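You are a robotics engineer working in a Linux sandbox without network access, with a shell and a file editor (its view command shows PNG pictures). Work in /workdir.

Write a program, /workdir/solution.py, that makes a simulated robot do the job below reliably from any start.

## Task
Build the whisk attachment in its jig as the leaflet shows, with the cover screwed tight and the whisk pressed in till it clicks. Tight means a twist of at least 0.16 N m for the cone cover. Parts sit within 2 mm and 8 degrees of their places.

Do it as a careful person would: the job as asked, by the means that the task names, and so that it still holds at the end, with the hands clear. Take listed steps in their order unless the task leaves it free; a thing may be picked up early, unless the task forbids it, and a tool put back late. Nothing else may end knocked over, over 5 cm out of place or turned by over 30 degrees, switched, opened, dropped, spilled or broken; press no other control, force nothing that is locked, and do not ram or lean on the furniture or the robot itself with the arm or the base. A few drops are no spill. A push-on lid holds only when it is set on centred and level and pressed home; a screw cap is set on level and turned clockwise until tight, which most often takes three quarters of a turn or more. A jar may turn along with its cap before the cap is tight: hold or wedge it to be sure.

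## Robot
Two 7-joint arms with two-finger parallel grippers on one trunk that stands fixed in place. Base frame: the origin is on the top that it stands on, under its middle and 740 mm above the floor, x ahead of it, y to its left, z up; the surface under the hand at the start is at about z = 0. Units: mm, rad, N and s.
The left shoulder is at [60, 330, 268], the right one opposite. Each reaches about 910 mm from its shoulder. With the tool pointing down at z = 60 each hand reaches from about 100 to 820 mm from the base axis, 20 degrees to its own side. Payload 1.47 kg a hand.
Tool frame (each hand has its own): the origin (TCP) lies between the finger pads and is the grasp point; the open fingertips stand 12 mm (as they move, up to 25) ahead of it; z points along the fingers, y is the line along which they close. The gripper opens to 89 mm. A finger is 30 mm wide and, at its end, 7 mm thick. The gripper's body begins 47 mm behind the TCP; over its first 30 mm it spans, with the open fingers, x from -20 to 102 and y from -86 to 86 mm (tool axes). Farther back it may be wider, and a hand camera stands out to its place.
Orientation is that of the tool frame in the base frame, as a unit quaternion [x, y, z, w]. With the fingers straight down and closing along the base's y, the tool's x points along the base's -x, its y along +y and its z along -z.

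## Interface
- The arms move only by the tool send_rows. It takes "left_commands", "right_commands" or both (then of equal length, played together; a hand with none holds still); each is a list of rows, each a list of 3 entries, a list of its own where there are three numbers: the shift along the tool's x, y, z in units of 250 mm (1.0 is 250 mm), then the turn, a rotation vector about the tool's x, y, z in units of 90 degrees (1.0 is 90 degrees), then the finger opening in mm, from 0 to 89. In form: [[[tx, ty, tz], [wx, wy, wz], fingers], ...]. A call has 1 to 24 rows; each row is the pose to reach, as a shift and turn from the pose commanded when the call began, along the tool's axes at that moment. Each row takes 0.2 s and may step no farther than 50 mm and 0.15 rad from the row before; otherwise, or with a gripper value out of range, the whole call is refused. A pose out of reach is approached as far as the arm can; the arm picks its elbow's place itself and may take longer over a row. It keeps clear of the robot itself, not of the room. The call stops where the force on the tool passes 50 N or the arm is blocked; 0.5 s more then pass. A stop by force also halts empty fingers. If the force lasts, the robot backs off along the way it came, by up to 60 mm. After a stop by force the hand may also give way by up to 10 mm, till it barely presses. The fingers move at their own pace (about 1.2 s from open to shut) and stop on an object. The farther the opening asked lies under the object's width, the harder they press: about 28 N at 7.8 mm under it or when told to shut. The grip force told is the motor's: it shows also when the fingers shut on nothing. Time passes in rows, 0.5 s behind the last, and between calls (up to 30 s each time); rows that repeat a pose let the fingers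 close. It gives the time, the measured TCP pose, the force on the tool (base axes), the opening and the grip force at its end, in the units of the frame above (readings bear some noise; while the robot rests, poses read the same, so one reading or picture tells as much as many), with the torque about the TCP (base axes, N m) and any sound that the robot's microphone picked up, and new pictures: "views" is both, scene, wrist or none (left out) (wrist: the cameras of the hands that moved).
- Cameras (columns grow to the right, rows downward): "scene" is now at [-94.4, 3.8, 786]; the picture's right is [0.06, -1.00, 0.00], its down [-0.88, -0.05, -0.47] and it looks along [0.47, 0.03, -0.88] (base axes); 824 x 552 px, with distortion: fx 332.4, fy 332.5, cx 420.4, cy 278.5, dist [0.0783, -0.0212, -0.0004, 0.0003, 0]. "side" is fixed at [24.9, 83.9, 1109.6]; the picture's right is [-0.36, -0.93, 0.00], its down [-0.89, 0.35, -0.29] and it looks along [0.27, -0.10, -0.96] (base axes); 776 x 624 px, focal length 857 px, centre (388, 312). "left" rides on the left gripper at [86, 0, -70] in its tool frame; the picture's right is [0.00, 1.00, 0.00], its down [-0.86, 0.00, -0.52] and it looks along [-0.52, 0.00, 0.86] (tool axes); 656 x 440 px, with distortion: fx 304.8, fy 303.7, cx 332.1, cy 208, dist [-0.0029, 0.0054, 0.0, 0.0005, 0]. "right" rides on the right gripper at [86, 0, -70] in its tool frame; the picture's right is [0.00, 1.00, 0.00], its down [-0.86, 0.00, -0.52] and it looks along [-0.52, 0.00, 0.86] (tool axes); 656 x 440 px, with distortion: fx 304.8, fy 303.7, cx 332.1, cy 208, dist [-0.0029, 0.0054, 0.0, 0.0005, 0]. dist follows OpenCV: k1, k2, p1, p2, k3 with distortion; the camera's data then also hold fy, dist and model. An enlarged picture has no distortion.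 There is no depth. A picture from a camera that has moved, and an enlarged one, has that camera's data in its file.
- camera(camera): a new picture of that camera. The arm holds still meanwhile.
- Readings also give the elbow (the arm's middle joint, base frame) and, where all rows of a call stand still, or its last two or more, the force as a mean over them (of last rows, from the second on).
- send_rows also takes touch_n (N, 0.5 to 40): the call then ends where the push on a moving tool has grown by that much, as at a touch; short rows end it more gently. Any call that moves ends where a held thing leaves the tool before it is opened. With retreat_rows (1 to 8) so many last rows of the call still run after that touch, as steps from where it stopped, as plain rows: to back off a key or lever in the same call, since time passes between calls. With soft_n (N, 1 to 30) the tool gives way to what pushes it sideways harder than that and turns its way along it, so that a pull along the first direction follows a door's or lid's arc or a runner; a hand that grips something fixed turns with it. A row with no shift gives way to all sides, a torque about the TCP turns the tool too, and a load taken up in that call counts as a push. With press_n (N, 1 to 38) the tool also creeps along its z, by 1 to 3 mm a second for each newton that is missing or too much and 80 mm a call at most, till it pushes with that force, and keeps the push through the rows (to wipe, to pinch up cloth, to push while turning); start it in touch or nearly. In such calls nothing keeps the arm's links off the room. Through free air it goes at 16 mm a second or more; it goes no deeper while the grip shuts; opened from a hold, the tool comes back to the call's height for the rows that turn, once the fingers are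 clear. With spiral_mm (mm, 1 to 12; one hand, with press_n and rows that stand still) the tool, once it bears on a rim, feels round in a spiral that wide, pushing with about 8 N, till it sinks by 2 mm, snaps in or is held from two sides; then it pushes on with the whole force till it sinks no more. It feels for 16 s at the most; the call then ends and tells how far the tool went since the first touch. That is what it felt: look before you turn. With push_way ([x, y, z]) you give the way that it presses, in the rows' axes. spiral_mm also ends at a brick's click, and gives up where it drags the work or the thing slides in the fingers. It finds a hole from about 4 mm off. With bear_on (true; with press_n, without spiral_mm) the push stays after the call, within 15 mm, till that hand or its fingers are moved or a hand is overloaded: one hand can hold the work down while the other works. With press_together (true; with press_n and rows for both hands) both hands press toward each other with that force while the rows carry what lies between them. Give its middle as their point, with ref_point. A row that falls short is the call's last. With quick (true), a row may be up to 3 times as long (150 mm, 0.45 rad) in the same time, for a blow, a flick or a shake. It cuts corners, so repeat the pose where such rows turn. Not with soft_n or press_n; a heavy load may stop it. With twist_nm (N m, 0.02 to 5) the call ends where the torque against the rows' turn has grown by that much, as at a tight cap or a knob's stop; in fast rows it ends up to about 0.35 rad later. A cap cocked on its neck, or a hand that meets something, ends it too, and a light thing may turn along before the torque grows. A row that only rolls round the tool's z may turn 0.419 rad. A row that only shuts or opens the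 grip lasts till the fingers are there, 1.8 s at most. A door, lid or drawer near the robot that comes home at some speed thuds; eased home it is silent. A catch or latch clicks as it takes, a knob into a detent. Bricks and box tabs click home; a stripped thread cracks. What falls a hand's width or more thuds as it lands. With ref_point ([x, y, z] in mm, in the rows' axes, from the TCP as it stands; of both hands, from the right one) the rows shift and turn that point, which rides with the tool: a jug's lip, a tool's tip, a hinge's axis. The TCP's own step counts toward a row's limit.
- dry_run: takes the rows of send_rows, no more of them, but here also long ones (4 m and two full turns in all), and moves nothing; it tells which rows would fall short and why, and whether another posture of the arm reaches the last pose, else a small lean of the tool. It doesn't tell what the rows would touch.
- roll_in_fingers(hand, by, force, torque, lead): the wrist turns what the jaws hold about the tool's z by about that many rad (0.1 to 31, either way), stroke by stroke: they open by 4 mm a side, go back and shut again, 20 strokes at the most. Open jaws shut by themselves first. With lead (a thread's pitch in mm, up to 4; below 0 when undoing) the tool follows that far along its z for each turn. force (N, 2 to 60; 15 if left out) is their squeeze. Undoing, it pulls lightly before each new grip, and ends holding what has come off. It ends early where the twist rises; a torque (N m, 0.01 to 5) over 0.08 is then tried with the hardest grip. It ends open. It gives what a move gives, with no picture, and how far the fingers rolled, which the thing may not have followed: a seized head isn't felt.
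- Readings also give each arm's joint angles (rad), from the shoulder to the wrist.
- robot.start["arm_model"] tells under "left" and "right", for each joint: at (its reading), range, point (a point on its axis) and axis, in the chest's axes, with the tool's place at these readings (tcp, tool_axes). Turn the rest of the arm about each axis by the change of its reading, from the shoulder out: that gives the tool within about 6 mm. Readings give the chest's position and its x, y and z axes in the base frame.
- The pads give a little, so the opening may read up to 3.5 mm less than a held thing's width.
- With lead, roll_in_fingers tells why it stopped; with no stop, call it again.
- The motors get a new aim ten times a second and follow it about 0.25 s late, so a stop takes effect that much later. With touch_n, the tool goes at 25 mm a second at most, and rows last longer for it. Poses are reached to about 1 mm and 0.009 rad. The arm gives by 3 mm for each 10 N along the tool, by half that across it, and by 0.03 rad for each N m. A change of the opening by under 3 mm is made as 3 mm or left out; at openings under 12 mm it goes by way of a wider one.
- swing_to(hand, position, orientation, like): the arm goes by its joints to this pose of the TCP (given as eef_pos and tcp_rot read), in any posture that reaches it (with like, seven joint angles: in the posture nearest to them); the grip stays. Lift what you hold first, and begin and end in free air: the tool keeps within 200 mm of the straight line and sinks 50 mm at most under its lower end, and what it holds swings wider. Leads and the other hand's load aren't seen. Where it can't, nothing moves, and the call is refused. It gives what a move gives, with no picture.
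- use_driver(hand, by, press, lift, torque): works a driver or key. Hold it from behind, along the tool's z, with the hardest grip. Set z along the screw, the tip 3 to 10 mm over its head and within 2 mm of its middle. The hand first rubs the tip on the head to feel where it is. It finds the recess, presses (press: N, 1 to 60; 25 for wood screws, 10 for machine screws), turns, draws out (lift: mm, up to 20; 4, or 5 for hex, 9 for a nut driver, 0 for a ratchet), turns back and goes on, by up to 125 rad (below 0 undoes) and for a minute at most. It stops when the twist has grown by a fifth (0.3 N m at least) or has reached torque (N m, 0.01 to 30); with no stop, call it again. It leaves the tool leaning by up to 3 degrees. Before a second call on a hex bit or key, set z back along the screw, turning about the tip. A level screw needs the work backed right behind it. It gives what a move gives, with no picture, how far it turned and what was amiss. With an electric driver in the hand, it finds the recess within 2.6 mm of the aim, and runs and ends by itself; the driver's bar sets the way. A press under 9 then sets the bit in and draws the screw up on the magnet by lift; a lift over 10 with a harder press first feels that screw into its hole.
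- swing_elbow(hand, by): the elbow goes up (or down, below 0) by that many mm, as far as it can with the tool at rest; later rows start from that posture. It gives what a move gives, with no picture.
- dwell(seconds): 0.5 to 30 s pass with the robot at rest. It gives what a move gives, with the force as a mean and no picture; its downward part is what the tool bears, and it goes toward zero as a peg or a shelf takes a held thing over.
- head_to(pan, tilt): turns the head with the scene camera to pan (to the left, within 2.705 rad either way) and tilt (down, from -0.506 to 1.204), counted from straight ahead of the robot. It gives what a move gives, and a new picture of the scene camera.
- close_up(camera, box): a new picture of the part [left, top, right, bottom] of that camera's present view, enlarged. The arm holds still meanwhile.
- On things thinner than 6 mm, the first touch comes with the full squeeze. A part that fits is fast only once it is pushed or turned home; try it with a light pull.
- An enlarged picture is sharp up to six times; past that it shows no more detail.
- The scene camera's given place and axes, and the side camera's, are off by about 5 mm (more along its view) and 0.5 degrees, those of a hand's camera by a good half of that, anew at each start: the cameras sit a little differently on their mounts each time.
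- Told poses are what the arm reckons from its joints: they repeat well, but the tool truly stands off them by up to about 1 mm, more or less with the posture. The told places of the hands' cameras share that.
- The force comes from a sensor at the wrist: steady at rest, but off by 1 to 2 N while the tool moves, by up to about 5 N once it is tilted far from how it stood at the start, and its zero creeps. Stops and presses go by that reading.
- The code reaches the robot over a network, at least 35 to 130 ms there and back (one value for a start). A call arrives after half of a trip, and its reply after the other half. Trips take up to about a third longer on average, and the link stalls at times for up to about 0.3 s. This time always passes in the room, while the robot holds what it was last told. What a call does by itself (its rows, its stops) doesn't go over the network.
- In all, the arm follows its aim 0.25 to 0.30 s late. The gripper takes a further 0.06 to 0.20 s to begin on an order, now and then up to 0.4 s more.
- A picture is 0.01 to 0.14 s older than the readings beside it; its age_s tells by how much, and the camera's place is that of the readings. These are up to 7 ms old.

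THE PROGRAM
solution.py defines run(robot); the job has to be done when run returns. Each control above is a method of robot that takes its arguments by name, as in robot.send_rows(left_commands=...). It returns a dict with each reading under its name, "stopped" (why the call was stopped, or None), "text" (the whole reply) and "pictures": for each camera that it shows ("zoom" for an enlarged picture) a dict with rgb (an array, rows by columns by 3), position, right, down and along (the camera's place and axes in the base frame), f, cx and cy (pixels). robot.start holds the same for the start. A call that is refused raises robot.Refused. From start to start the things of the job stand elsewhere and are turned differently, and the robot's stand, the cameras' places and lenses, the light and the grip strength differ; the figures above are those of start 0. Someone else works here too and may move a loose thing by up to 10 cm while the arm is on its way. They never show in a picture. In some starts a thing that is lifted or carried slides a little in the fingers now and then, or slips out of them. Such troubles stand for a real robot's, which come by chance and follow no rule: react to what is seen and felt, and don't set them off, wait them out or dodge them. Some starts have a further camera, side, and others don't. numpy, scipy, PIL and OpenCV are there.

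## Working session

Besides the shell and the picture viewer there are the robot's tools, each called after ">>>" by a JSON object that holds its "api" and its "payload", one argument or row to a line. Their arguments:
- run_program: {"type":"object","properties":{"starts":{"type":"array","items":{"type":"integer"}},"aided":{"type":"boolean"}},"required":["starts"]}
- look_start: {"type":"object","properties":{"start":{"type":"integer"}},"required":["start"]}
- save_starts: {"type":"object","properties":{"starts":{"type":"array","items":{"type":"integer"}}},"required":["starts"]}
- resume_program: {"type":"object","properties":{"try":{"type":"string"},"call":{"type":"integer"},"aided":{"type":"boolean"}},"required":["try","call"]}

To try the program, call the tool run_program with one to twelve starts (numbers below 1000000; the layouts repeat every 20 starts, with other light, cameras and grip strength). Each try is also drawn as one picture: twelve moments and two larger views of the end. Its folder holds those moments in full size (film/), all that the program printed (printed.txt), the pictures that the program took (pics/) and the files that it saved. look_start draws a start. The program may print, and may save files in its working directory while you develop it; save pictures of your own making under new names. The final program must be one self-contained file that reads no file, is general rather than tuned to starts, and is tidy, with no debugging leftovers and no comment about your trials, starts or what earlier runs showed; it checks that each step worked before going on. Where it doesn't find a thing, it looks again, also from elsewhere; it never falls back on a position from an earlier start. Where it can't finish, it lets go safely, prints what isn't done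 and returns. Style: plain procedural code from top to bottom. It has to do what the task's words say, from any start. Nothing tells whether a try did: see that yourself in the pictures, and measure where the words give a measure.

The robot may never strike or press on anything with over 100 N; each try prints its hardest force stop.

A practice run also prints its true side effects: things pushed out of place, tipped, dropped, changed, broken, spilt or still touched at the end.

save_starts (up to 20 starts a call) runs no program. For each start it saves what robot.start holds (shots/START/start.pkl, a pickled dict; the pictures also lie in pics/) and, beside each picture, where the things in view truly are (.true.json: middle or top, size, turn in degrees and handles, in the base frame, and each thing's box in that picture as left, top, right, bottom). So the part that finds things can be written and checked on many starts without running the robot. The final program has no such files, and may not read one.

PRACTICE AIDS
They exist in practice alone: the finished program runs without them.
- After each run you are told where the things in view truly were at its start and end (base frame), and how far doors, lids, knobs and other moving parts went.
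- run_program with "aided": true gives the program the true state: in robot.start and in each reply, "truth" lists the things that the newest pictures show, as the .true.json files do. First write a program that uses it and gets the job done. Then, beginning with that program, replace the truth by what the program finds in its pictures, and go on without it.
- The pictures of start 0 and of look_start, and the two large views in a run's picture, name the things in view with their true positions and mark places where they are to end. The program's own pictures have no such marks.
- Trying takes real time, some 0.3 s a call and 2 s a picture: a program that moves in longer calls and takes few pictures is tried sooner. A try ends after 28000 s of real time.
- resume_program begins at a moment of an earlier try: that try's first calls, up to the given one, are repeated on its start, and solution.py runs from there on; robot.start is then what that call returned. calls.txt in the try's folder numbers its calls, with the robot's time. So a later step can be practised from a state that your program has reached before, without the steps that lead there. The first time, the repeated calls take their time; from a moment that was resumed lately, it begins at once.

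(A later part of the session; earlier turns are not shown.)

```bash
cd /workdir && ls dev dev/src runs && cat runs/009_start0/log.txt
```

```text
dev:
build.py
cal0.py
cal1.py
debug.py
e1.py
e2.py
e3.py
e4.py
geo.py
lib0.py
mont.py
overview.py
prof.py
refine.py
refine2.py
show.py
src
truth.py
vis0.py
wh.py
x1.py

dev/src:
10_models.py
20_vision.py
30_motion.py

runs:
003_start0
004_start0
005_start0
006_start0
007_start0
008_start0
009_start0
[1] send l 2.5 [329.5, 430.8, 279.7] y59.9 l0.0 F [-0.4, -0.3, 0.4] Tz 0.0 w 88.9  
[2] send r 4.5 [389.7, -46.9, 177.8] y16.2 l0.0 F [-0.1, 0.1, 0.2] Tz 0.0 w 88.9  
[3]    fit 1 jig [375.75, -48.24, 12.61] yaw 0.3 tilt 0.0 moved [-1.84, -0.09, 4.61] share 1.0
[3]    fit 2 jig [375.78, -48.23, 12.48] yaw 0.3 tilt 0.3 moved [0.03, 0.01, -0.13] share 1.0
[4] send r 6.3 [404.4, -40.0, 113.0] y16.2 l0.0 F [0.4, -0.2, -0.1] Tz 0.0 w 88.9  
[5]    fit 3 jig [378.0, -47.92, 8.85] yaw 0.2 tilt 0.0 moved [-0.22, -0.4, 0.85] share 0.6
[5]    fit 4 jig [375.92, -48.5, 12.2] yaw 0.3 tilt 0.2 moved [-2.08, -0.58, 3.35] share 0.98
[6] send r 9.2 [396.3, -70.2, 112.6] y-46.8 l-0.1 F [0.1, 0.2, 0.1] Tz 0.0 w 88.9  
[7]    fit 5 jig [381.42, -46.91, 9.67] yaw 0.3 tilt 0.0 moved [-0.4, 0.58, 1.67] share 0.56
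[7]    fit 6 jig [379.91, -45.42, 12.28] yaw 0.3 tilt 0.3 moved [-1.5, 1.48, 2.61] share 0.99
[8] send r 12.2 [369.3, -73.4, 113.1] y-109.8 l-0.1 F [0.2, 0.0, -0.1] Tz 0.0 w 88.9  
[9]    fit 7 jig [383.89, -49.55, 10.57] yaw 0.2 tilt 0.0 moved [0.52, 1.02, 2.57] share 0.71
[9]    fit 8 jig [384.26, -48.09, 12.45] yaw 0.3 tilt 0.5 moved [0.38, 1.46, 1.89] share 0.99
[9] mount [-2.62, 0.95, 5.68, 0.63, -2.62, -0.72] [380.19, -50.41, 8.0] yaw 0.3 tilt 0.0
[10] send r 15.2 [329.3, -430.2, 279.2] y-59.8 l0.2 F [0.1, -0.2, -0.1] Tz 0.0 w 88.9  
[11] send l 18.8 [389.4, -54.4, 177.8] y-24.8 l-0.0 F [-0.4, 0.2, 0.5] Tz 0.01 w 88.9  
[12]    fit 9 jig [377.84, -49.15, 6.68] yaw 0.3 tilt 0.0 moved [0.44, -0.34, -1.32] share 1.0
[12]    fit 10 jig [377.83, -49.15, 6.73] yaw 0.3 tilt 0.1 moved [-0.01, -0.0, 0.05] share 1.0
[13] send l 20.6 [405.5, -61.5, 113.2] y-24.8 l-0.0 F [-0.1, -0.1, 0.1] Tz 0.0 w 88.9  
[14]    fit 11 jig [377.64, -49.05, 6.57] yaw 0.3 tilt 0.0 moved [0.46, -0.21, -1.43] share 0.98
[14]    fit 12 jig [377.63, -49.06, 6.57] yaw 0.3 tilt 0.1 moved [-0.0, -0.01, 0.0] share 0.98
[15] send l 23.6 [401.8, -30.6, 112.9] y38.1 l0.2 F [-0.4, 0.2, 0.6] Tz 0.01 w 88.9  
[16]    fit 13 jig [378.24, -52.22, 6.51] yaw 0.4 tilt 0.0 moved [0.57, 0.39, -1.49] share 0.99
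[16]    fit 14 jig [378.23, -52.2, 6.56] yaw 0.3 tilt 0.2 moved [-0.02, 0.02, 0.04] share 0.99
[17] send l 26.6 [372.7, -23.2, 112.9] y101.2 l0.1 F [-0.3, -0.3, 0.3] Tz 0.0 w 88.9  
[18]    fit 15 jig [380.95, -53.38, 6.52] yaw 0.5 tilt 0.1 moved [-0.11, 0.46, -1.48] share 0.99
[18]    fit 16 jig [380.92, -53.41, 6.76] yaw 0.2 tilt 0.7 moved [-0.02, -0.03, 0.24] share 0.96
[18] mount [-0.02, 3.52, 0.33, 1.08, -0.18, 0.42] [380.48, -50.4, 8.0] yaw 0.3 tilt 0.0
[18] MARK cup
[19] send l 30.0 [329.5, 430.3, 279.8] y60.0 l0.1 F [-0.1, 0.0, 0.6] Tz -0.01 w 88.9  
[20] send r 34.3 [160.0, -27.8, 74.6] y1.5 l-0.2 F [0.1, 0.0, 0.4] Tz 0.0 w 66.1  
[21]    fit 17 cup [160.29, -28.24, 0.55] yaw 134.8 tilt 0.1 moved [-0.11, 0.07, 0.55] share 0.79
[22] send r 35.7 [160.6, -28.0, 52.5] y1.4 l-0.1 F [-0.1, 0.0, 0.2] Tz 0.01 w 66.1  
[23] send r 37.0 [160.4, -28.1, 38.1] y1.5 l-0.2 F [0.0, -0.1, -0.2] Tz 0.01 w 66.1 {'touch_n': 4} 
[24] send r 39.1 [160.5, -28.1, 38.4] y1.5 l-0.2 F [-0.1, 0.4, 0.1] Tz 0.01 w 52.4  
[24] held0 [0.37, -0.13, 37.85] yaw 154.8 tilt 179.9
[25] send r 40.4 [242.0, -43.3, 98.1] y-13.3 l0.6 F [-0.2, -0.1, -0.4] Tz 0.01 w 24.7  stopped in row 5 (right hand): the held thing left the tool; the commanded pose is now the measured one
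[26]    fit 18 cup [237.79, -43.54, 60.09] yaw 119.4 tilt 0.8 moved [-0.06, -0.35, -0.16] share 0.12
[26] held [3.66, -1.21, 38.05] yaw -164.5 tilt 179.7 vs guess [-3.45, -0.28, -0.16] -0.6
[27]    fit 19 jig [378.96, -49.19, 9.12] yaw -1.5 tilt 0.0 moved [-1.23, 1.22, 1.12] share 0.53
[28] send r 42.7 [382.4, -51.3, 57.7] y-44.0 l-0.0 F [-0.2, 0.1, -0.1] Tz 0.01 w 0.0  
[28] aim error [-0.02, -0.42, -0.35, 0.16, -0.04]
[29] send r 44.3 [382.7, -50.6, 45.3] y-44.0 l-0.0 F [0.2, 0.2, 0.1] Tz 0.01 w 0.0 {'touch_n': 6} 
[29] part bottom [379.25, -48.94, 7.25] target [378.96, -49.19, 9.12]
[30] send r 45.5 [382.7, -50.7, 45.2] y-44.0 l-0.0 F [0.1, 0.1, 0.0] Tz 0.01 w 4.2  
[31] send r 46.9 [405.6, -74.6, 82.4] y-43.1 l0.0 F [-0.3, -0.1, -0.2] Tz 0.01 w 4.2  
[32]    fit 20 cup [376.6, -46.73, 9.31] yaw 125.0 tilt 0.0 moved [0.19, 0.14, 0.19] share 0.21
[32] MARK bush
[33] send r 50.4 [329.9, -430.0, 279.7] y-60.0 l0.1 F [-0.3, -0.1, -0.1] Tz 0.0 w 4.2  
[34] send l 54.4 [461.8, 74.6, 57.9] y37.9 l0.0 F [-0.2, -0.2, 0.6] Tz 0.0 w 33.4  
[35]    fit 21 bush [462.02, 75.04, -0.12] yaw 0.0 tilt 0.0 moved [0.02, 0.04, -0.12] share 0.93
[36] send l 55.4 [461.1, 74.8, 39.0] y37.9 l-0.0 F [-0.4, 0.0, 0.2] Tz 0.01 w 33.4  
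[37] send l 56.4 [461.6, 75.0, 29.7] y37.9 l0.0 F [0.1, -0.4, 0.4] Tz 0.01 w 33.4 {'touch_n': 4} 
[38] send l 58.0 [461.6, 75.0, 29.7] y37.9 l0.0 F [0.2, -0.5, 0.6] Tz 0.01 w 19.8  
[38] held0 [-0.37, -0.23, 29.82] yaw -25.9 tilt 180.0
[39] send l 60.2 [412.4, -38.3, 72.8] y20.4 l0.2 F [0.2, -0.2, 0.3] Tz 0.0 w 19.8  
[40]    fit 22 bush [412.62, -37.6, 42.78] yaw -17.5 tilt 0.3 moved [0.15, 0.08, -0.2] share 0.92
[40] held [-0.55, 0.58, 30.02] yaw -143.5 tilt 179.8 vs guess [-0.12, 0.82, -0.2] -0.0
[41]    fit 23 cup [378.45, -49.35, 7.31] yaw 150.0 tilt 0.0 moved [0.41, 0.02, -0.69] share 0.23
[42] send l 62.2 [377.6, -50.1, 65.0] y20.2 l-0.2 F [0.0, 0.1, 0.6] Tz 0.0 w 19.8  
[42] aim error [-0.53, -0.01, -1.02, 0.06, -0.15]
[43] send l 63.8 [377.9, -50.0, 51.5] y20.2 l-0.2 F [0.0, -0.1, 0.5] Tz 0.0 w 19.8 {'touch_n': 6} 
[43] part bottom [378.29, -49.24, 21.48] target [378.45, -49.35, 23.7]
[44] send l 65.5 [377.8, -50.0, 51.5] y20.2 l-0.2 F [0.0, -0.1, 0.6] Tz 0.0 w 24.3  
[45] send l 66.9 [413.2, -38.3, 73.3] y20.1 l-0.0 F [-0.4, -0.4, 0.5] Tz 0.0 w 24.3  
[46]    fit 24 bush [374.52, -48.8, 24.06] yaw -0.0 tilt 0.0 moved [-0.03, -0.05, 0.36] share 0.19
[46] MARK sun pinion
[47] send l 70.6 [329.4, 430.0, 279.8] y60.1 l-0.0 F [0.1, -0.4, 0.7] Tz 0.01 w 24.3  
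[48] send r 73.8 [327.1, -234.7, 79.3] y-50.3 l0.2 F [-0.2, 0.1, -0.3] Tz 0.01 w 28.9  
[49]    fit 25 sun pinion [325.94, -246.76, -0.0] yaw 36.9 tilt 0.0 moved [-0.08, 0.49, -0.0] share 0.04
[49] trouble not found
[50] send r 75.2 [326.7, -235.0, 199.0] y-50.3 l0.1 F [0.0, 0.4, -0.4] Tz 0.0 w 28.9  
[51] MARK sun pinion
[52] send r 77.5 [279.5, -179.1, 78.9] y-35.3 l0.1 F [-0.3, 0.3, -0.2] Tz 0.01 w 28.9  
[53]    fit 26 sun pinion [276.11, -171.51, -0.02] yaw 24.9 tilt 0.0 moved [-0.22, 0.15, -0.02] share 0.3
[53] trouble not found
[54] send r 78.9 [279.9, -179.2, 198.4] y-35.3 l0.1 F [-0.1, 0.5, -0.1] Tz 0.0 w 28.9  
```

```bash
cd /workdir && cat dev/src/*.py
```

```text
"""Builds the whisk attachment in its jig, in the leaflet's order.

Units are mm, rad and N.  A part's pose is (position of the middle of its underside, rotation matrix).
A hand's pose is [x, y, z, yaw, lean]: at yaw 0 and lean 0 the fingers point down and the camera faces the robot.
"""
import cv2
import numpy as np
from scipy.spatial.transform import Rotation

TURN = 2 * np.pi
UP = np.array([0.0, 0.0, 1.0])

# ---------------------------------------------------------------- the parts

PLATE_TOP = 8.0
PIN_CIRCLE = 13.2
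PIN_SPOTS = [PIN_CIRCLE * np.array([np.cos(a), np.sin(a), 0]) for a in np.arange(3) * TURN / 3]


def toothed(count, flank, z):
    """Outline of a gear's face; flank lists (radius, half width) from root to tip."""
    side = [(r, -w / r) for r, w in flank] + [(r, w / r) for r, w in flank[::-1]]
    ring = [(r * np.cos(a + k * TURN / count), r * np.sin(a + k * TURN / count), z)
            for k in range(count) for r, a in side]
    return ring + ring[:1]


def hoop(centre, radius, z):
    return [(centre[0] + radius * np.cos(a), centre[1] + radius * np.sin(a), z) for a in np.linspace(0, TURN, 17)]


def lug(x):
    root = 28.2 * np.sign(x)
    return [[(root, 7, 10.4), (x, 7, 10.4), (x, -7, 10.4), (root, -7, 10.4)],
            [(x, 7, 10.4), (x, 7, 0), (x, -7, 0), (x, -7, 10.4)]]


def washer(bore, outer, height, inner_bevel, outer_bevel, foot):
    return [(bore, foot), (outer, foot), (outer, height - outer_bevel), (outer - outer_bevel, height),
            (bore + inner_bevel, height), (bore, height - inner_bevel)]


GEAR_FLANK = [(5.35, 1.16), (6.45, 1.0), (7.72, 0.37)]
PIN = [(0, 7.4), (2, 7.4), (2, 21.25), (0.8, 22.5), (0, 22.5)]

# profile: (radius, height) round the section; rims: those of its corners that show as circles (all, if left out);
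# sides: those of its edges that show as outlines; lines: further edges; folds: turns that look alike (0: round);
# width: across the fingers; hold: the fingertips' height on the part; seat: its underside's height when fitted.
PARTS = {
    "cup": dict(profile=[(6.75, 0.5), (28.9, 0.5), (28.9, 14.0), (26.2, 14.3), (26.2, 23), (25.4, 24), (24.1, 24),
                         (23.5, 23.4), (23.5, 20.6), (10.95, 20.6), (10.1, 19.8), (10.1, 15.7), (6.75, 15.7)],
                rims=[1, 2, 5, 6, 8, 9, 10, 11, 12], lines=lug(32.4) + lug(-32.4), folds=2,
                radius=33, height=24, width=52.5, hold=16, seat=8),
    "bush": dict(profile=washer(5.22, 10, 9, 0.8, 0.8, 0.85), folds=0,
                 radius=10, height=9, width=20, hold=5.2, seat=23.7),
    "sun pinion": dict(profile=[(0, 0), (4.9, 0), (4.9, 15), (7.6, 15), (7.6, 19), (5.35, 19), (5.35, 29), (0, 29)],
                       rims=[1, 3], sides=[1], lines=[toothed(12, GEAR_FLANK, 29)], folds=12,
                       radius=7.7, height=29, width=15, hold=20, seat=17.7),
    "carrier": dict(profile=[(10.45, 0.4), (18.35, 0.4), (18.35, 7.1), (18.05, 7.4), (10.45, 7.4)], rims=[0, 1, 2, 4],
                    pins=True, folds=3, radius=18.4, height=22.5, width=36.7, hold=3.2, seat=28.6),
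    "planet": dict(profile=[(2.25, 0), (5.35, 0), (5.35, 10.25), (2.25, 10.25)], rims=[3],
                   lines=[toothed(12, GEAR_FLANK, 10.25)], folds=12,
                   radius=7.7, height=10.25, width=14, hold=5.5, seat=36),
    "ring gear": dict(profile=[(21, 0), (23.35, 0), (23.35, 18), (21, 18)], rims=[1, 2],
                      lines=[toothed(36, [(18.6, 1.28), (19.8, 0.83), (21, 0.25)], 18)], folds=36,
                      radius=23.4, height=18, width=46.7, hold=8, seat=28.6),
    "spindle": dict(profile=[(0, 0), (18.35, 0), (18.35, 7.2), (17.95, 7.6), (6, 7.6), (6, 39.6), (5, 40.6),
                             (4, 40.6), (2.8, 39.3), (2.8, 30), (0, 30)], sides=[4],
                    lines=[hoop(spot, 2.4, 7.6) for spot in PIN_SPOTS], folds=3,
                    radius=18.4, height=40.6, width=12, hold=22, seat=46.6),
    "spacer": dict(profile=[(6.3, 0), (9, 0), (9, 8), (7.05, 8), (6.3, 7.25)], folds=0,
                   radius=9, height=8, width=18, hold=2, seat=54.2),
    "bearing": dict(profile=[(6.3, 0.4), (11, 0.4), (11, 7.5), (10.5, 8), (9.6, 8), (7.7, 8), (6.85, 8), (6.3, 7.45)],
                    folds=0, radius=11, height=8, width=22, hold=2, seat=62.2),
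    "cover": dict(profile=[(6.55, 0), (29.2, 0), (29.2, 25.4), (15.4, 44.6), (14.4, 51.3), (13.4, 52.3), (6.55, 52.3)],
                  rims=[1, 2, 4, 5, 6], sides=[1, 2], folds=0,
                  radius=29.5, height=52.3, width=58.5, hold=11, seat=22.3),
    "seal": dict(profile=washer(6.3, 10.5, 8, 0.72, 1.2, 0.75), folds=0,
                 radius=10.5, height=8, width=21, hold=2, seat=74.6),
}


def spin(angle):
    c, s = np.cos(angle), np.sin(angle)
    return np.array([[c, -s, 0], [s, c, 0], [0, 0, 1]])


def heading(rotation):
    return np.arctan2(rotation[1, 0] - rotation[0, 1], rotation[0, 0] + rotation[1, 1])


def tilt(rotation):
    return np.arccos(np.clip(rotation[2, 2], -1, 1))


def wrap(angle, period=TURN):
    return (angle + period / 2) % period - period / 2


def arc(radius, z, angles):
    c, s = np.cos(angles), np.sin(angles)
    return np.stack([radius * c, radius * s, z + 0 * c, -s, c, 0 * c], 1)


def stroke(a, b, spacing=1.2):
    a, b = np.array(a, float), np.array(b, float)
    length = np.linalg.norm(b - a)
    count = max(1, int(length / spacing))
    return np.c_[a + np.outer((np.arange(count) + 0.5) / count, b - a), np.tile((b - a) / length, (count, 1))]


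def lathe_edges(profile, rims, sides, eye):
    """Points and tangents on the circles and outlines of a turned shape, seen from eye."""
    edges = [arc(r, z, np.linspace(0, TURN, int(16 + 4 * r), endpoint=False))
             for k, (r, z) in enumerate(profile) if r > 0 and (rims is None or k in rims)]
    for (r0, z0), (r1, z1) in (profile[k:k + 2] for k in sides):
        graze = (r0 + (r1 - r0) * (eye[2] - z0) / (z1 - z0)) / np.hypot(eye[0], eye[1])
        if abs(graze) < 0.97:
            for angle in np.arctan2(eye[1], eye[0]) + np.arccos(graze) * np.array([-1, 1]):
                edges.append(stroke(spin(angle) @ [r0, 0, z0], spin(angle) @ [r1, 0, z1]))
    return np.vstack(edges)


def shaded(profile, points, eye):
    """Which of the points the turned shape hides from eye."""
    solid = np.zeros((700, 400), np.uint8)
    cv2.fillPoly(solid, [np.int32(np.round(np.array(profile) * 10 + [0, 10]))], 1)
    solid = cv2.erode(solid, np.ones((3, 3)))
    way = (eye - points) / np.linalg.norm(eye - points, axis=1, keepdims=True)
    path = points[:, None] + np.r_[0.5:4:0.3, 4:66:1.2][:, None] * way[:, None]
    rows = np.clip(path[..., 2] * 10 + 10.5, 0, 699).astype(int)
    columns = np.clip(np.hypot(path[..., 0], path[..., 1]) * 10 + 0.5, 0, 399).astype(int)
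    return solid[rows, columns].any(1)


def jig_edges(eye):
    angles = np.radians(np.r_[-70:71:2.5, 110:251:2.5])
    facing = np.cos(angles) * eye[0] + np.sin(angles) * eye[1]
    corners = [(47.45 * x, 61.45 * y, 0) for x, y in ((1, 1), (-1, 1), (-1, -1), (1, -1), (1, 1))]
    return np.vstack([arc(36.9, 8, angles[facing <= 36.9]), arc(36.9, 0, angles[facing > 36.9]),
                      arc(29.4, 0, angles[facing < 29.4]), arc(29.4, 7.6, angles[facing >= 29.4])]
                     + [stroke(a, b, 3) for a, b in zip(corners, corners[1:])])


def part_edges(name, eye):
    """Points and tangents on the edges of a thing that show from eye, all in the thing's own frame."""
    if name == "jig":
        return jig_edges(eye)
    part = PARTS[name]
    edges = [lathe_edges(part["profile"], part.get("rims"), part.get("sides", []), eye)]
    edges += [stroke(a, b) for line in part.get("lines", []) for a, b in zip(line, line[1:])]
    solids = [(part["profile"], np.zeros(3))]
    if part.get("pins"):
        edges += [lathe_edges(PIN, [2, 3], [1], eye - spot) + np.r_[spot, 0, 0, 0] for spot in PIN_SPOTS]
        solids += [(PIN, spot) for spot in PIN_SPOTS]
    edges = np.vstack(edges)
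    for profile, spot in solids:
        edges = edges[~shaded(profile, edges[:, :3] - spot, eye - spot)]
    return edges


# ---------------------------------------------------------------- measuring in pictures


def make_view(picture, position=None):
    """A picture with its camera: axes holds right, down and along as columns."""
    u, _, v = np.linalg.svd(np.stack([picture["right"], picture["down"], picture["along"]], 1))
    image = cv2.GaussianBlur(16 * np.sqrt(picture["rgb"].astype(np.float32) + 4), (0, 0), 1.0)
    grain = np.median(np.linalg.norm(image[::3, 1:] - image[::3, :-1], axis=2))
    return dict(rgb=picture["rgb"], image=image, grain=max(grain, 0.5), axes=u @ v,
                eye=np.array(picture["position"] if position is None else position, float),
                focal=np.array([picture["f"], picture.get("fy", picture["f"])]),
                centre=np.array([picture["cx"], picture["cy"]]) - 0.5)


def remounted(view, error):
    """The view with its camera shifted and turned by error, given in the camera's axes."""
    return dict(view, eye=view["eye"] + view["axes"] @ error[:3],
                axes=view["axes"] @ Rotation.from_rotvec(error[3:]).as_matrix())


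def project(view, points):
    local = (np.asarray(points, float) - view["eye"]) @ view["axes"]
    return view["centre"] + view["focal"] * local[..., :2] / np.maximum(local[..., 2:], 1)


def on_plane(view, pixels, z):
    flat = (np.asarray(pixels, float) - view["centre"]) / view["focal"]
    way = np.concatenate([flat, np.ones_like(flat[..., :1])], -1) @ view["axes"].T
    return view["eye"] + way * (z - view["eye"][2]) / np.minimum(way[..., 2:], -1e-3)


def pixels_per_mm(view, point):
    return view["focal"][0] / ((point - view["eye"]) @ view["axes"][:, 2])


def within(view, pixels, margin=3):
    return ((pixels > margin) & (pixels < np.array(view["rgb"].shape[1::-1]) - 1 - margin)).all(-1)


def sample(image, pixels):
    pixels = pixels.astype(np.float32)
    return cv2.remap(image, pixels[..., 0], pixels[..., 1], cv2.INTER_LINEAR, borderMode=cv2.BORDER_REPLICATE)


def seen_edges(view, name, pose, above=-np.inf):
    """The thing's edges, in its own frame, that lie in the picture, over the given height and clear of the hand."""
    position, rotation = pose
    edges = part_edges(name, (view["eye"] - position) @ rotation)
    points = edges[:, :3] @ rotation.T + position
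    pixels = project(view, points)
    keep = within(view, pixels) & (points[:, 2] > above)
    for hull, depth_test in view.get("blocks", []):
        covered = np.array([cv2.pointPolygonTest(hull, tuple(pixel), False) > 0 for pixel in pixels.tolist()], bool)
        keep &= ~(covered & depth_test(points))
    return edges[keep]


def edge_normals(view, edges, pose):
    position, rotation = pose
    points = edges[:, :3] @ rotation.T + position
    pixels = project(view, points)
    along = project(view, points + 0.05 * edges[:, 3:] @ rotation.T) - pixels
    along /= np.linalg.norm(along, axis=1, keepdims=True) + 1e-9
    return pixels, along[:, ::-1] * [-1, 1]


def snap(view, edges, pose, reach):
    """For each edge point: the picture's edge near it (within reach pixels), its normal and a weight."""
    pixels, normals = edge_normals(view, edges, pose)
    steps = np.arange(-np.ceil(reach) - 1, np.ceil(reach) + 1.1, 0.5)
    line = pixels[:, None] + steps[:, None] * normals[:, None]
    aside = 1.5 * normals[:, None, ::-1] * [-1, 1]
    shades = sum(sample(view["image"], line + k * aside) for k in (-1, 0, 1)) / 3
    slope = np.linalg.norm(shades[:, 2:] - shades[:, :-2], axis=2)
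    inner, steps = slope[:, 1:-1], steps[2:-2]
    merit = np.sqrt(inner) * (inner >= slope[:, 2:]) * (inner >= slope[:, :-2]) * np.exp(-(steps / reach) ** 2)
    rows, best = np.arange(len(pixels)), merit.argmax(1)
    a, b, c = slope[rows, best], slope[rows, best + 1], slope[rows, best + 2]
    offset = np.clip(steps[best] + 0.25 * (a - c) / np.minimum(a - 2 * b + c, -1e-6), -reach - 1, reach + 1)
    weight = np.clip((b - 1.3 * view["grain"]) / (3 + 2 * view["grain"]), 0, 1) * (merit.max(1) > 0)
    return pixels + offset[:, None] * normals, normals, weight


def solve(misses, start, slack, guess, soft):
    """One robust Gauss-Newton step from guess; each unknown is tied to start within its slack."""
    now = misses(guess)
    jacobian = np.stack([(misses(guess + 1e-4 * unit) - now) / 1e-4 for unit in np.eye(len(guess))], 1)
    tie = (3 * soft / np.asarray(slack, float)) ** 2
    step = np.zeros(len(guess))
    for _ in range(5):
        weighted = jacobian.T / (1 + ((now + jacobian @ step) / soft) ** 2)
        step = -np.linalg.solve(weighted @ jacobian + np.diag(tie), weighted @ now + tie * (guess - start))
    return guess + step


def nudged(pose, change, pivot):
    """The pose shifted by change[:3] and turned by change[3:] about the point pivot mm up its axis."""
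    position, rotation = pose
    turned = Rotation.from_rotvec(change[3:]).as_matrix() @ rotation
    return position + change[:3] + pivot * (rotation[:, 2] - turned[:, 2]), turned


def fit(view, name, pose, rise=0.3, lean=0.002, above=-np.inf, reach=1.0):
    """Lays the thing's edges on the picture's.  rise and lean say how far its height and tilt may be off, reach
    how far (mm) its edges.  Gives the pose and the share of its edges that were found."""
    part = PARTS.get(name, dict(height=0, folds=2))
    slack = [5, 5, rise, lean, lean, 0.3 if part["folds"] else 1e-4]
    pivot, change, share = min(part["height"], 45) * 0.7, np.zeros(6), 0.0
    for pixels in np.geomspace(max(3, reach * pixels_per_mm(view, pose[0])), 2, 6).tolist() + [2]:
        edges = seen_edges(view, name, nudged(pose, change, pivot), above)
        if len(edges) < 25:
            return pose, 0.0
        found, normals, weight = snap(view, edges, nudged(pose, change, pivot), pixels)

        def misses(trial):
            position, rotation = nudged(pose, trial, pivot)
            return ((project(view, edges[:, :3] @ rotation.T + position) - found) * normals).sum(1)

        change = solve(lambda trial: weight * misses(trial), np.zeros(6), slack, change, pixels / 4)
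        share = np.mean(np.minimum(2 * weight, 1) * (np.abs(misses(change)) < 1.2))
    return nudged(pose, change, pivot), share


def edge_field(view, scale):
    """The picture's edges at a reduced scale, each as a vector at twice its angle and of length up to 1."""
    key = round(scale, 1)
    fields = view.setdefault("fields", {})
    if key not in fields:
        image = cv2.resize(view["image"], None, fx=key, fy=key, interpolation=cv2.INTER_AREA)
        gx, gy = cv2.Scharr(image, -1, 1, 0) / 32, cv2.Scharr(image, -1, 0, 1) / 32
        field = np.dstack([(gx * gx - gy * gy).sum(2), (2 * gx * gy).sum(2)])
        energy = (gx * gx + gy * gy).sum(2)
        fields[key] = cv2.GaussianBlur(field / (energy + 9 + 4 * np.median(energy))[..., None], (0, 0), 0.6)
    return fields[key], key


def match(view, name, pose, radius, above=-np.inf, fineness=3.0):
    """Slides the thing level by up to radius mm to where its edges agree best with the picture: (score, pose)."""
    position, rotation = pose
    edges = seen_edges(view, name, pose, above)
    if len(edges) < 25:
        return 0.0, pose
    middle = position + rotation @ edges[:, :3].mean(0)
    field, scale = edge_field(view, np.clip(fineness / pixels_per_mm(view, middle), 0.2, 1))
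    pixels, normals = edge_normals(view, edges, pose)
    cells = np.round((pixels + 0.5) * scale - 0.5).astype(int)
    low, room = cells.min(0), int(radius * pixels_per_mm(view, middle) * scale) + 1
    template = np.zeros(tuple(cells.max(0) - low + 1)[::-1] + (2,), np.float32)
    doubled = np.stack([normals[:, 0] ** 2 - normals[:, 1] ** 2, 2 * normals[:, 0] * normals[:, 1]], 1)
    np.add.at(template, (cells[:, 1] - low[1], cells[:, 0] - low[0]), doubled / len(edges))
    shift = np.float32([[1, 0, room - low[0]], [0, 1, room - low[1]]])
    window = cv2.warpAffine(field, shift, (template.shape[1] + 2 * room, template.shape[0] + 2 * room))
    _, score, _, best = cv2.minMaxLoc(cv2.matchTemplate(window, template, cv2.TM_CCORR))
    moved = on_plane(view, project(view, middle) + (np.array(best) - room) / scale, middle[2])
    return score, (position + moved - middle, rotation)


def locate(view, name, pose, radius, any_turn=True, rise=0.3, lean=0.002, above=-np.inf):
    """Finds the thing within radius mm of the pose and fits it: (pose, share of its edges found)."""
    part = PARTS.get(name, dict(folds=2))
    turns = [0.0]
    if any_turn and part["folds"]:
        turns = np.linspace(0, TURN / part["folds"], {2: 36, 3: 20}.get(part["folds"], 5), endpoint=False)
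    for reach in (radius, 2.0) if radius > 4 else (radius,):
        position, rotation = pose
        tries = [match(view, name, (position, rotation @ spin(turn)), reach, above) for turn in turns]
        pose = max(tries, key=lambda found: found[0])[1]
    return fit(view, name, pose, rise, lean, above, 0.7)


# ---------------------------------------------------------------- moving

SIDE = {"left": 1, "right": -1}
CAMERA_SPOT = np.array([86.0, 0.0, -70.0])
OPEN, SHUT = 89.0, 0.0

# What the program knows: the last readings; for each hand its commanded pose and opening, its camera's error,
# the jig as it sees it and what it holds; the loose things on the bench; the parts fitted so far.
state = {}


class Trouble(Exception):
    """A step went wrong and may be tried again."""


def tool_axes(pose):
    c, s = np.cos(pose[4]), np.sin(pose[4])
    return spin(pose[3]) @ np.array([[-c, 0, -s], [0, 1, 0], [s, 0, -c]])


def tip_reach(opening):
    """How far the fingertips stand ahead of the TCP."""
    return np.sqrt(55 ** 2 - (opening / 2 - 9) ** 2) - 29.8


def reading(hand, name):
    return np.array(state["readings"][f"{hand}_{name}"], float)


def measured_pose(hand):
    axes = Rotation.from_quat(reading(hand, "tcp_rot")).as_matrix()
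    yaw = state[hand]["pose"][3] + wrap(np.arctan2(-axes[0, 1], axes[1, 1]) - state[hand]["pose"][3])
    return np.r_[reading(hand, "eef_pos"), yaw, np.arctan2(axes[2, 0], -axes[2, 2])]


def rows_for(hand, poses, opening):
    start = state[hand]["pose"]
    axes = tool_axes(start)
    return [[((pose[:3] - start[:3]) @ axes / 250).tolist(),
             (Rotation.from_matrix(axes.T @ tool_axes(pose)).as_rotvec() / (TURN / 4)).tolist(), float(opening)]
            for pose in poses]


def send(robot, hand, poses, opening=None, **options):
    """Plays the poses as rows and keeps track of the commanded pose.  Gives the reply."""
    arm = state[hand]
    opening = arm["opening"] if opening is None else opening
    reply = robot.send_rows(**{f"{hand}_commands": rows_for(hand, poses, opening)}, **options)
    state["readings"] = reply
    actual = measured_pose(hand)
    if reply["stopped"] and "row's line" in reply["stopped"]:
        way = (poses[-1] - arm["pose"]) * [1, 1, 1, 30, 30]
        done = (actual - arm["pose"]) * [1, 1, 1, 30, 30] @ way / max(way @ way, 1e-6)
        arm["pose"] = arm["pose"] + done * (poses[-1] - arm["pose"])
    else:
        arm["pose"] = np.array(poses[-1], float)
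    if "press_n" in options or np.abs((actual - arm["pose"]) * [1, 1, 1, 80, 80]).max() > 2.5:
        arm["pose"] = actual
    arm["opening"] = opening
    return reply


def path(start, goals, step):
    poses = []
    for goal in goals:
        change = np.array(goal, float) - start
        roll_only = np.linalg.norm(change[[0, 1, 2, 4]]) < 1e-6
        count = int(np.ceil(max(np.linalg.norm(change[:3]) / step,
                                np.hypot(change[3], change[4]) / (0.4 if roll_only else 0.145), 1)))
        poses += [start + change * (k + 1) / count for k in range(count)]
        start = poses[-1]
    return poses


def move(robot, hand, goals, opening=None, step=45.0, rest=0, **options):
    """Goes through the goals in straight lines and then rests for some rows.  Gives the last reply."""
    poses = path(state[hand]["pose"], goals, step)
    poses += poses[-1:] * rest
    for first in range(0, len(poses), 24):
        reply = send(robot, hand, poses[first:first + 24], opening, **options)
        if reply["stopped"]:
            break
    return reply


def raised(pose, by):
    return pose + [0, 0, by, 0, 0]


def set_fingers(robot, hand, opening):
    return send(robot, hand, [state[hand]["pose"]] * 2, opening)


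def azimuth(hand, point):
    return np.arctan2(point[1] - 330 * SIDE[hand], point[0] - 60)


def wrist_yaws(hand, point, yaw, period):
    """The yaws, equal to yaw but for whole periods, that the wrist allows over the point."""
    middle = azimuth(hand, point) + SIDE[hand] * np.radians(175)
    yaws = middle + wrap(yaw - middle, period) + period * np.arange(-40, 41)
    return yaws[np.abs(yaws - middle) <= np.radians(165)]


def hand_view(robot, hand, point, half):
    """An enlarged picture from the hand's camera of the space half mm round the point."""
    arm = state[hand]
    pose = measured_pose(hand)
    axes = tool_axes(pose)
    eye = pose[:3] + axes @ CAMERA_SPOT
    nominal = dict(eye=eye, axes=axes @ [[0, -0.855, -0.518], [1, 0, 0], [0, -0.518, 0.855]], **arm["lens"])
    nominal = remounted(nominal, arm["mount"])
    size = arm["size"] * np.clip(2 * half * pixels_per_mm(nominal, point) / arm["size"][1], 1 / 5.5, 1)
    corner = np.clip(project(nominal, point) - size / 2, 0, arm["size"] - size)
    picture = robot.close_up(camera=hand, box=np.r_[corner, corner + size].tolist())["pictures"]["zoom"]
    view = remounted(make_view(picture, eye), arm["mount"])
    gap, tip = reading(hand, "width") / 2, tip_reach(reading(hand, "width"))
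    view["blocks"] = []
    for side in (-1, 1):
        corners = np.array([(x, side * y, z) for x in (-16, 16)
                            for y, z in ((gap, tip + 1), (gap + 9, tip + 1), (gap, -30), (gap + 25, -30))])
        view["blocks"].append((cv2.convexHull(project(view, pose[:3] + corners @ axes.T).astype(np.float32)),
                               lambda points, side=side: side * (points - pose[:3]) @ axes[:, 1] > gap + 0.5))
    return view


def calibrate(robot, hand, jig):
    """Looks at the jig from several sides to learn how the hand's camera sits and where this hand has the jig."""
    arm = state[hand]
    views, poses = [], []
    first = azimuth(hand, jig[0]) + SIDE[hand] * np.radians(25)
    for turn, back, height in ((0, 10, 170), (0, 30, 105), (1.1, 30, 105), (2.2, 30, 105)):
        yaw = first + SIDE[hand] * turn
        move(robot, hand, [np.r_[jig[0] + spin(yaw) @ [back, 0, height], yaw, 0]], OPEN, rest=3)
        views.append(hand_view(robot, hand, jig[0], 78))
        pose, share = locate(views[-1], "jig", jig, 25 if not poses else 10, any_turn=False, rise=5)
        pose, share = fit(views[-1], "jig", pose, rise=5, lean=0.01, reach=4)
        if share < 0.4:
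            raise Trouble("the jig isn't where it was seen")
        poses.append(pose)
        jig = (np.r_[pose[0][:2], PLATE_TOP], spin(heading(pose[1])))
    start = unknown = np.r_[np.zeros(6), jig[0][:2], heading(jig[1])]
    marks = []
    for view, pose in zip(views, poses):
        edges = seen_edges(view, "jig", pose)
        marks.append((view, edges[:, :3]) + snap(view, edges, pose, 2))

    def misses(trial):
        return np.concatenate([
            weight * ((project(remounted(view, trial[:6]), points @ spin(trial[8]).T + [*trial[6:8], PLATE_TOP])
                       - found) * normals).sum(1) for view, points, found, normals, weight in marks])

    for soft in (8, 4, 2, 1, 1):
        unknown = solve(misses, start, [3, 3, 3, 0.003, 0.003, 0.003, 20, 20, 0.2], unknown, soft)
    arm["mount"] = arm["mount"] + unknown[:6]
    arm["jig"] = (np.r_[unknown[6:8], PLATE_TOP], spin(unknown[8]))


def begin(robot):
    state.clear()
    state.update(readings=robot.start, loose=[], fitted=[])
    for hand in SIDE:
        picture = robot.start["pictures"][hand]
        state[hand] = dict(pose=np.zeros(5), opening=OPEN, mount=np.zeros(6), jig=None, held=None,
                           size=np.array(picture["rgb"].shape[1::-1], float),
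                           lens=dict(focal=np.full(2, picture["f"]), centre=np.array([picture["cx"], picture["cy"]])))
        state[hand]["pose"] = measured_pose(hand)
```

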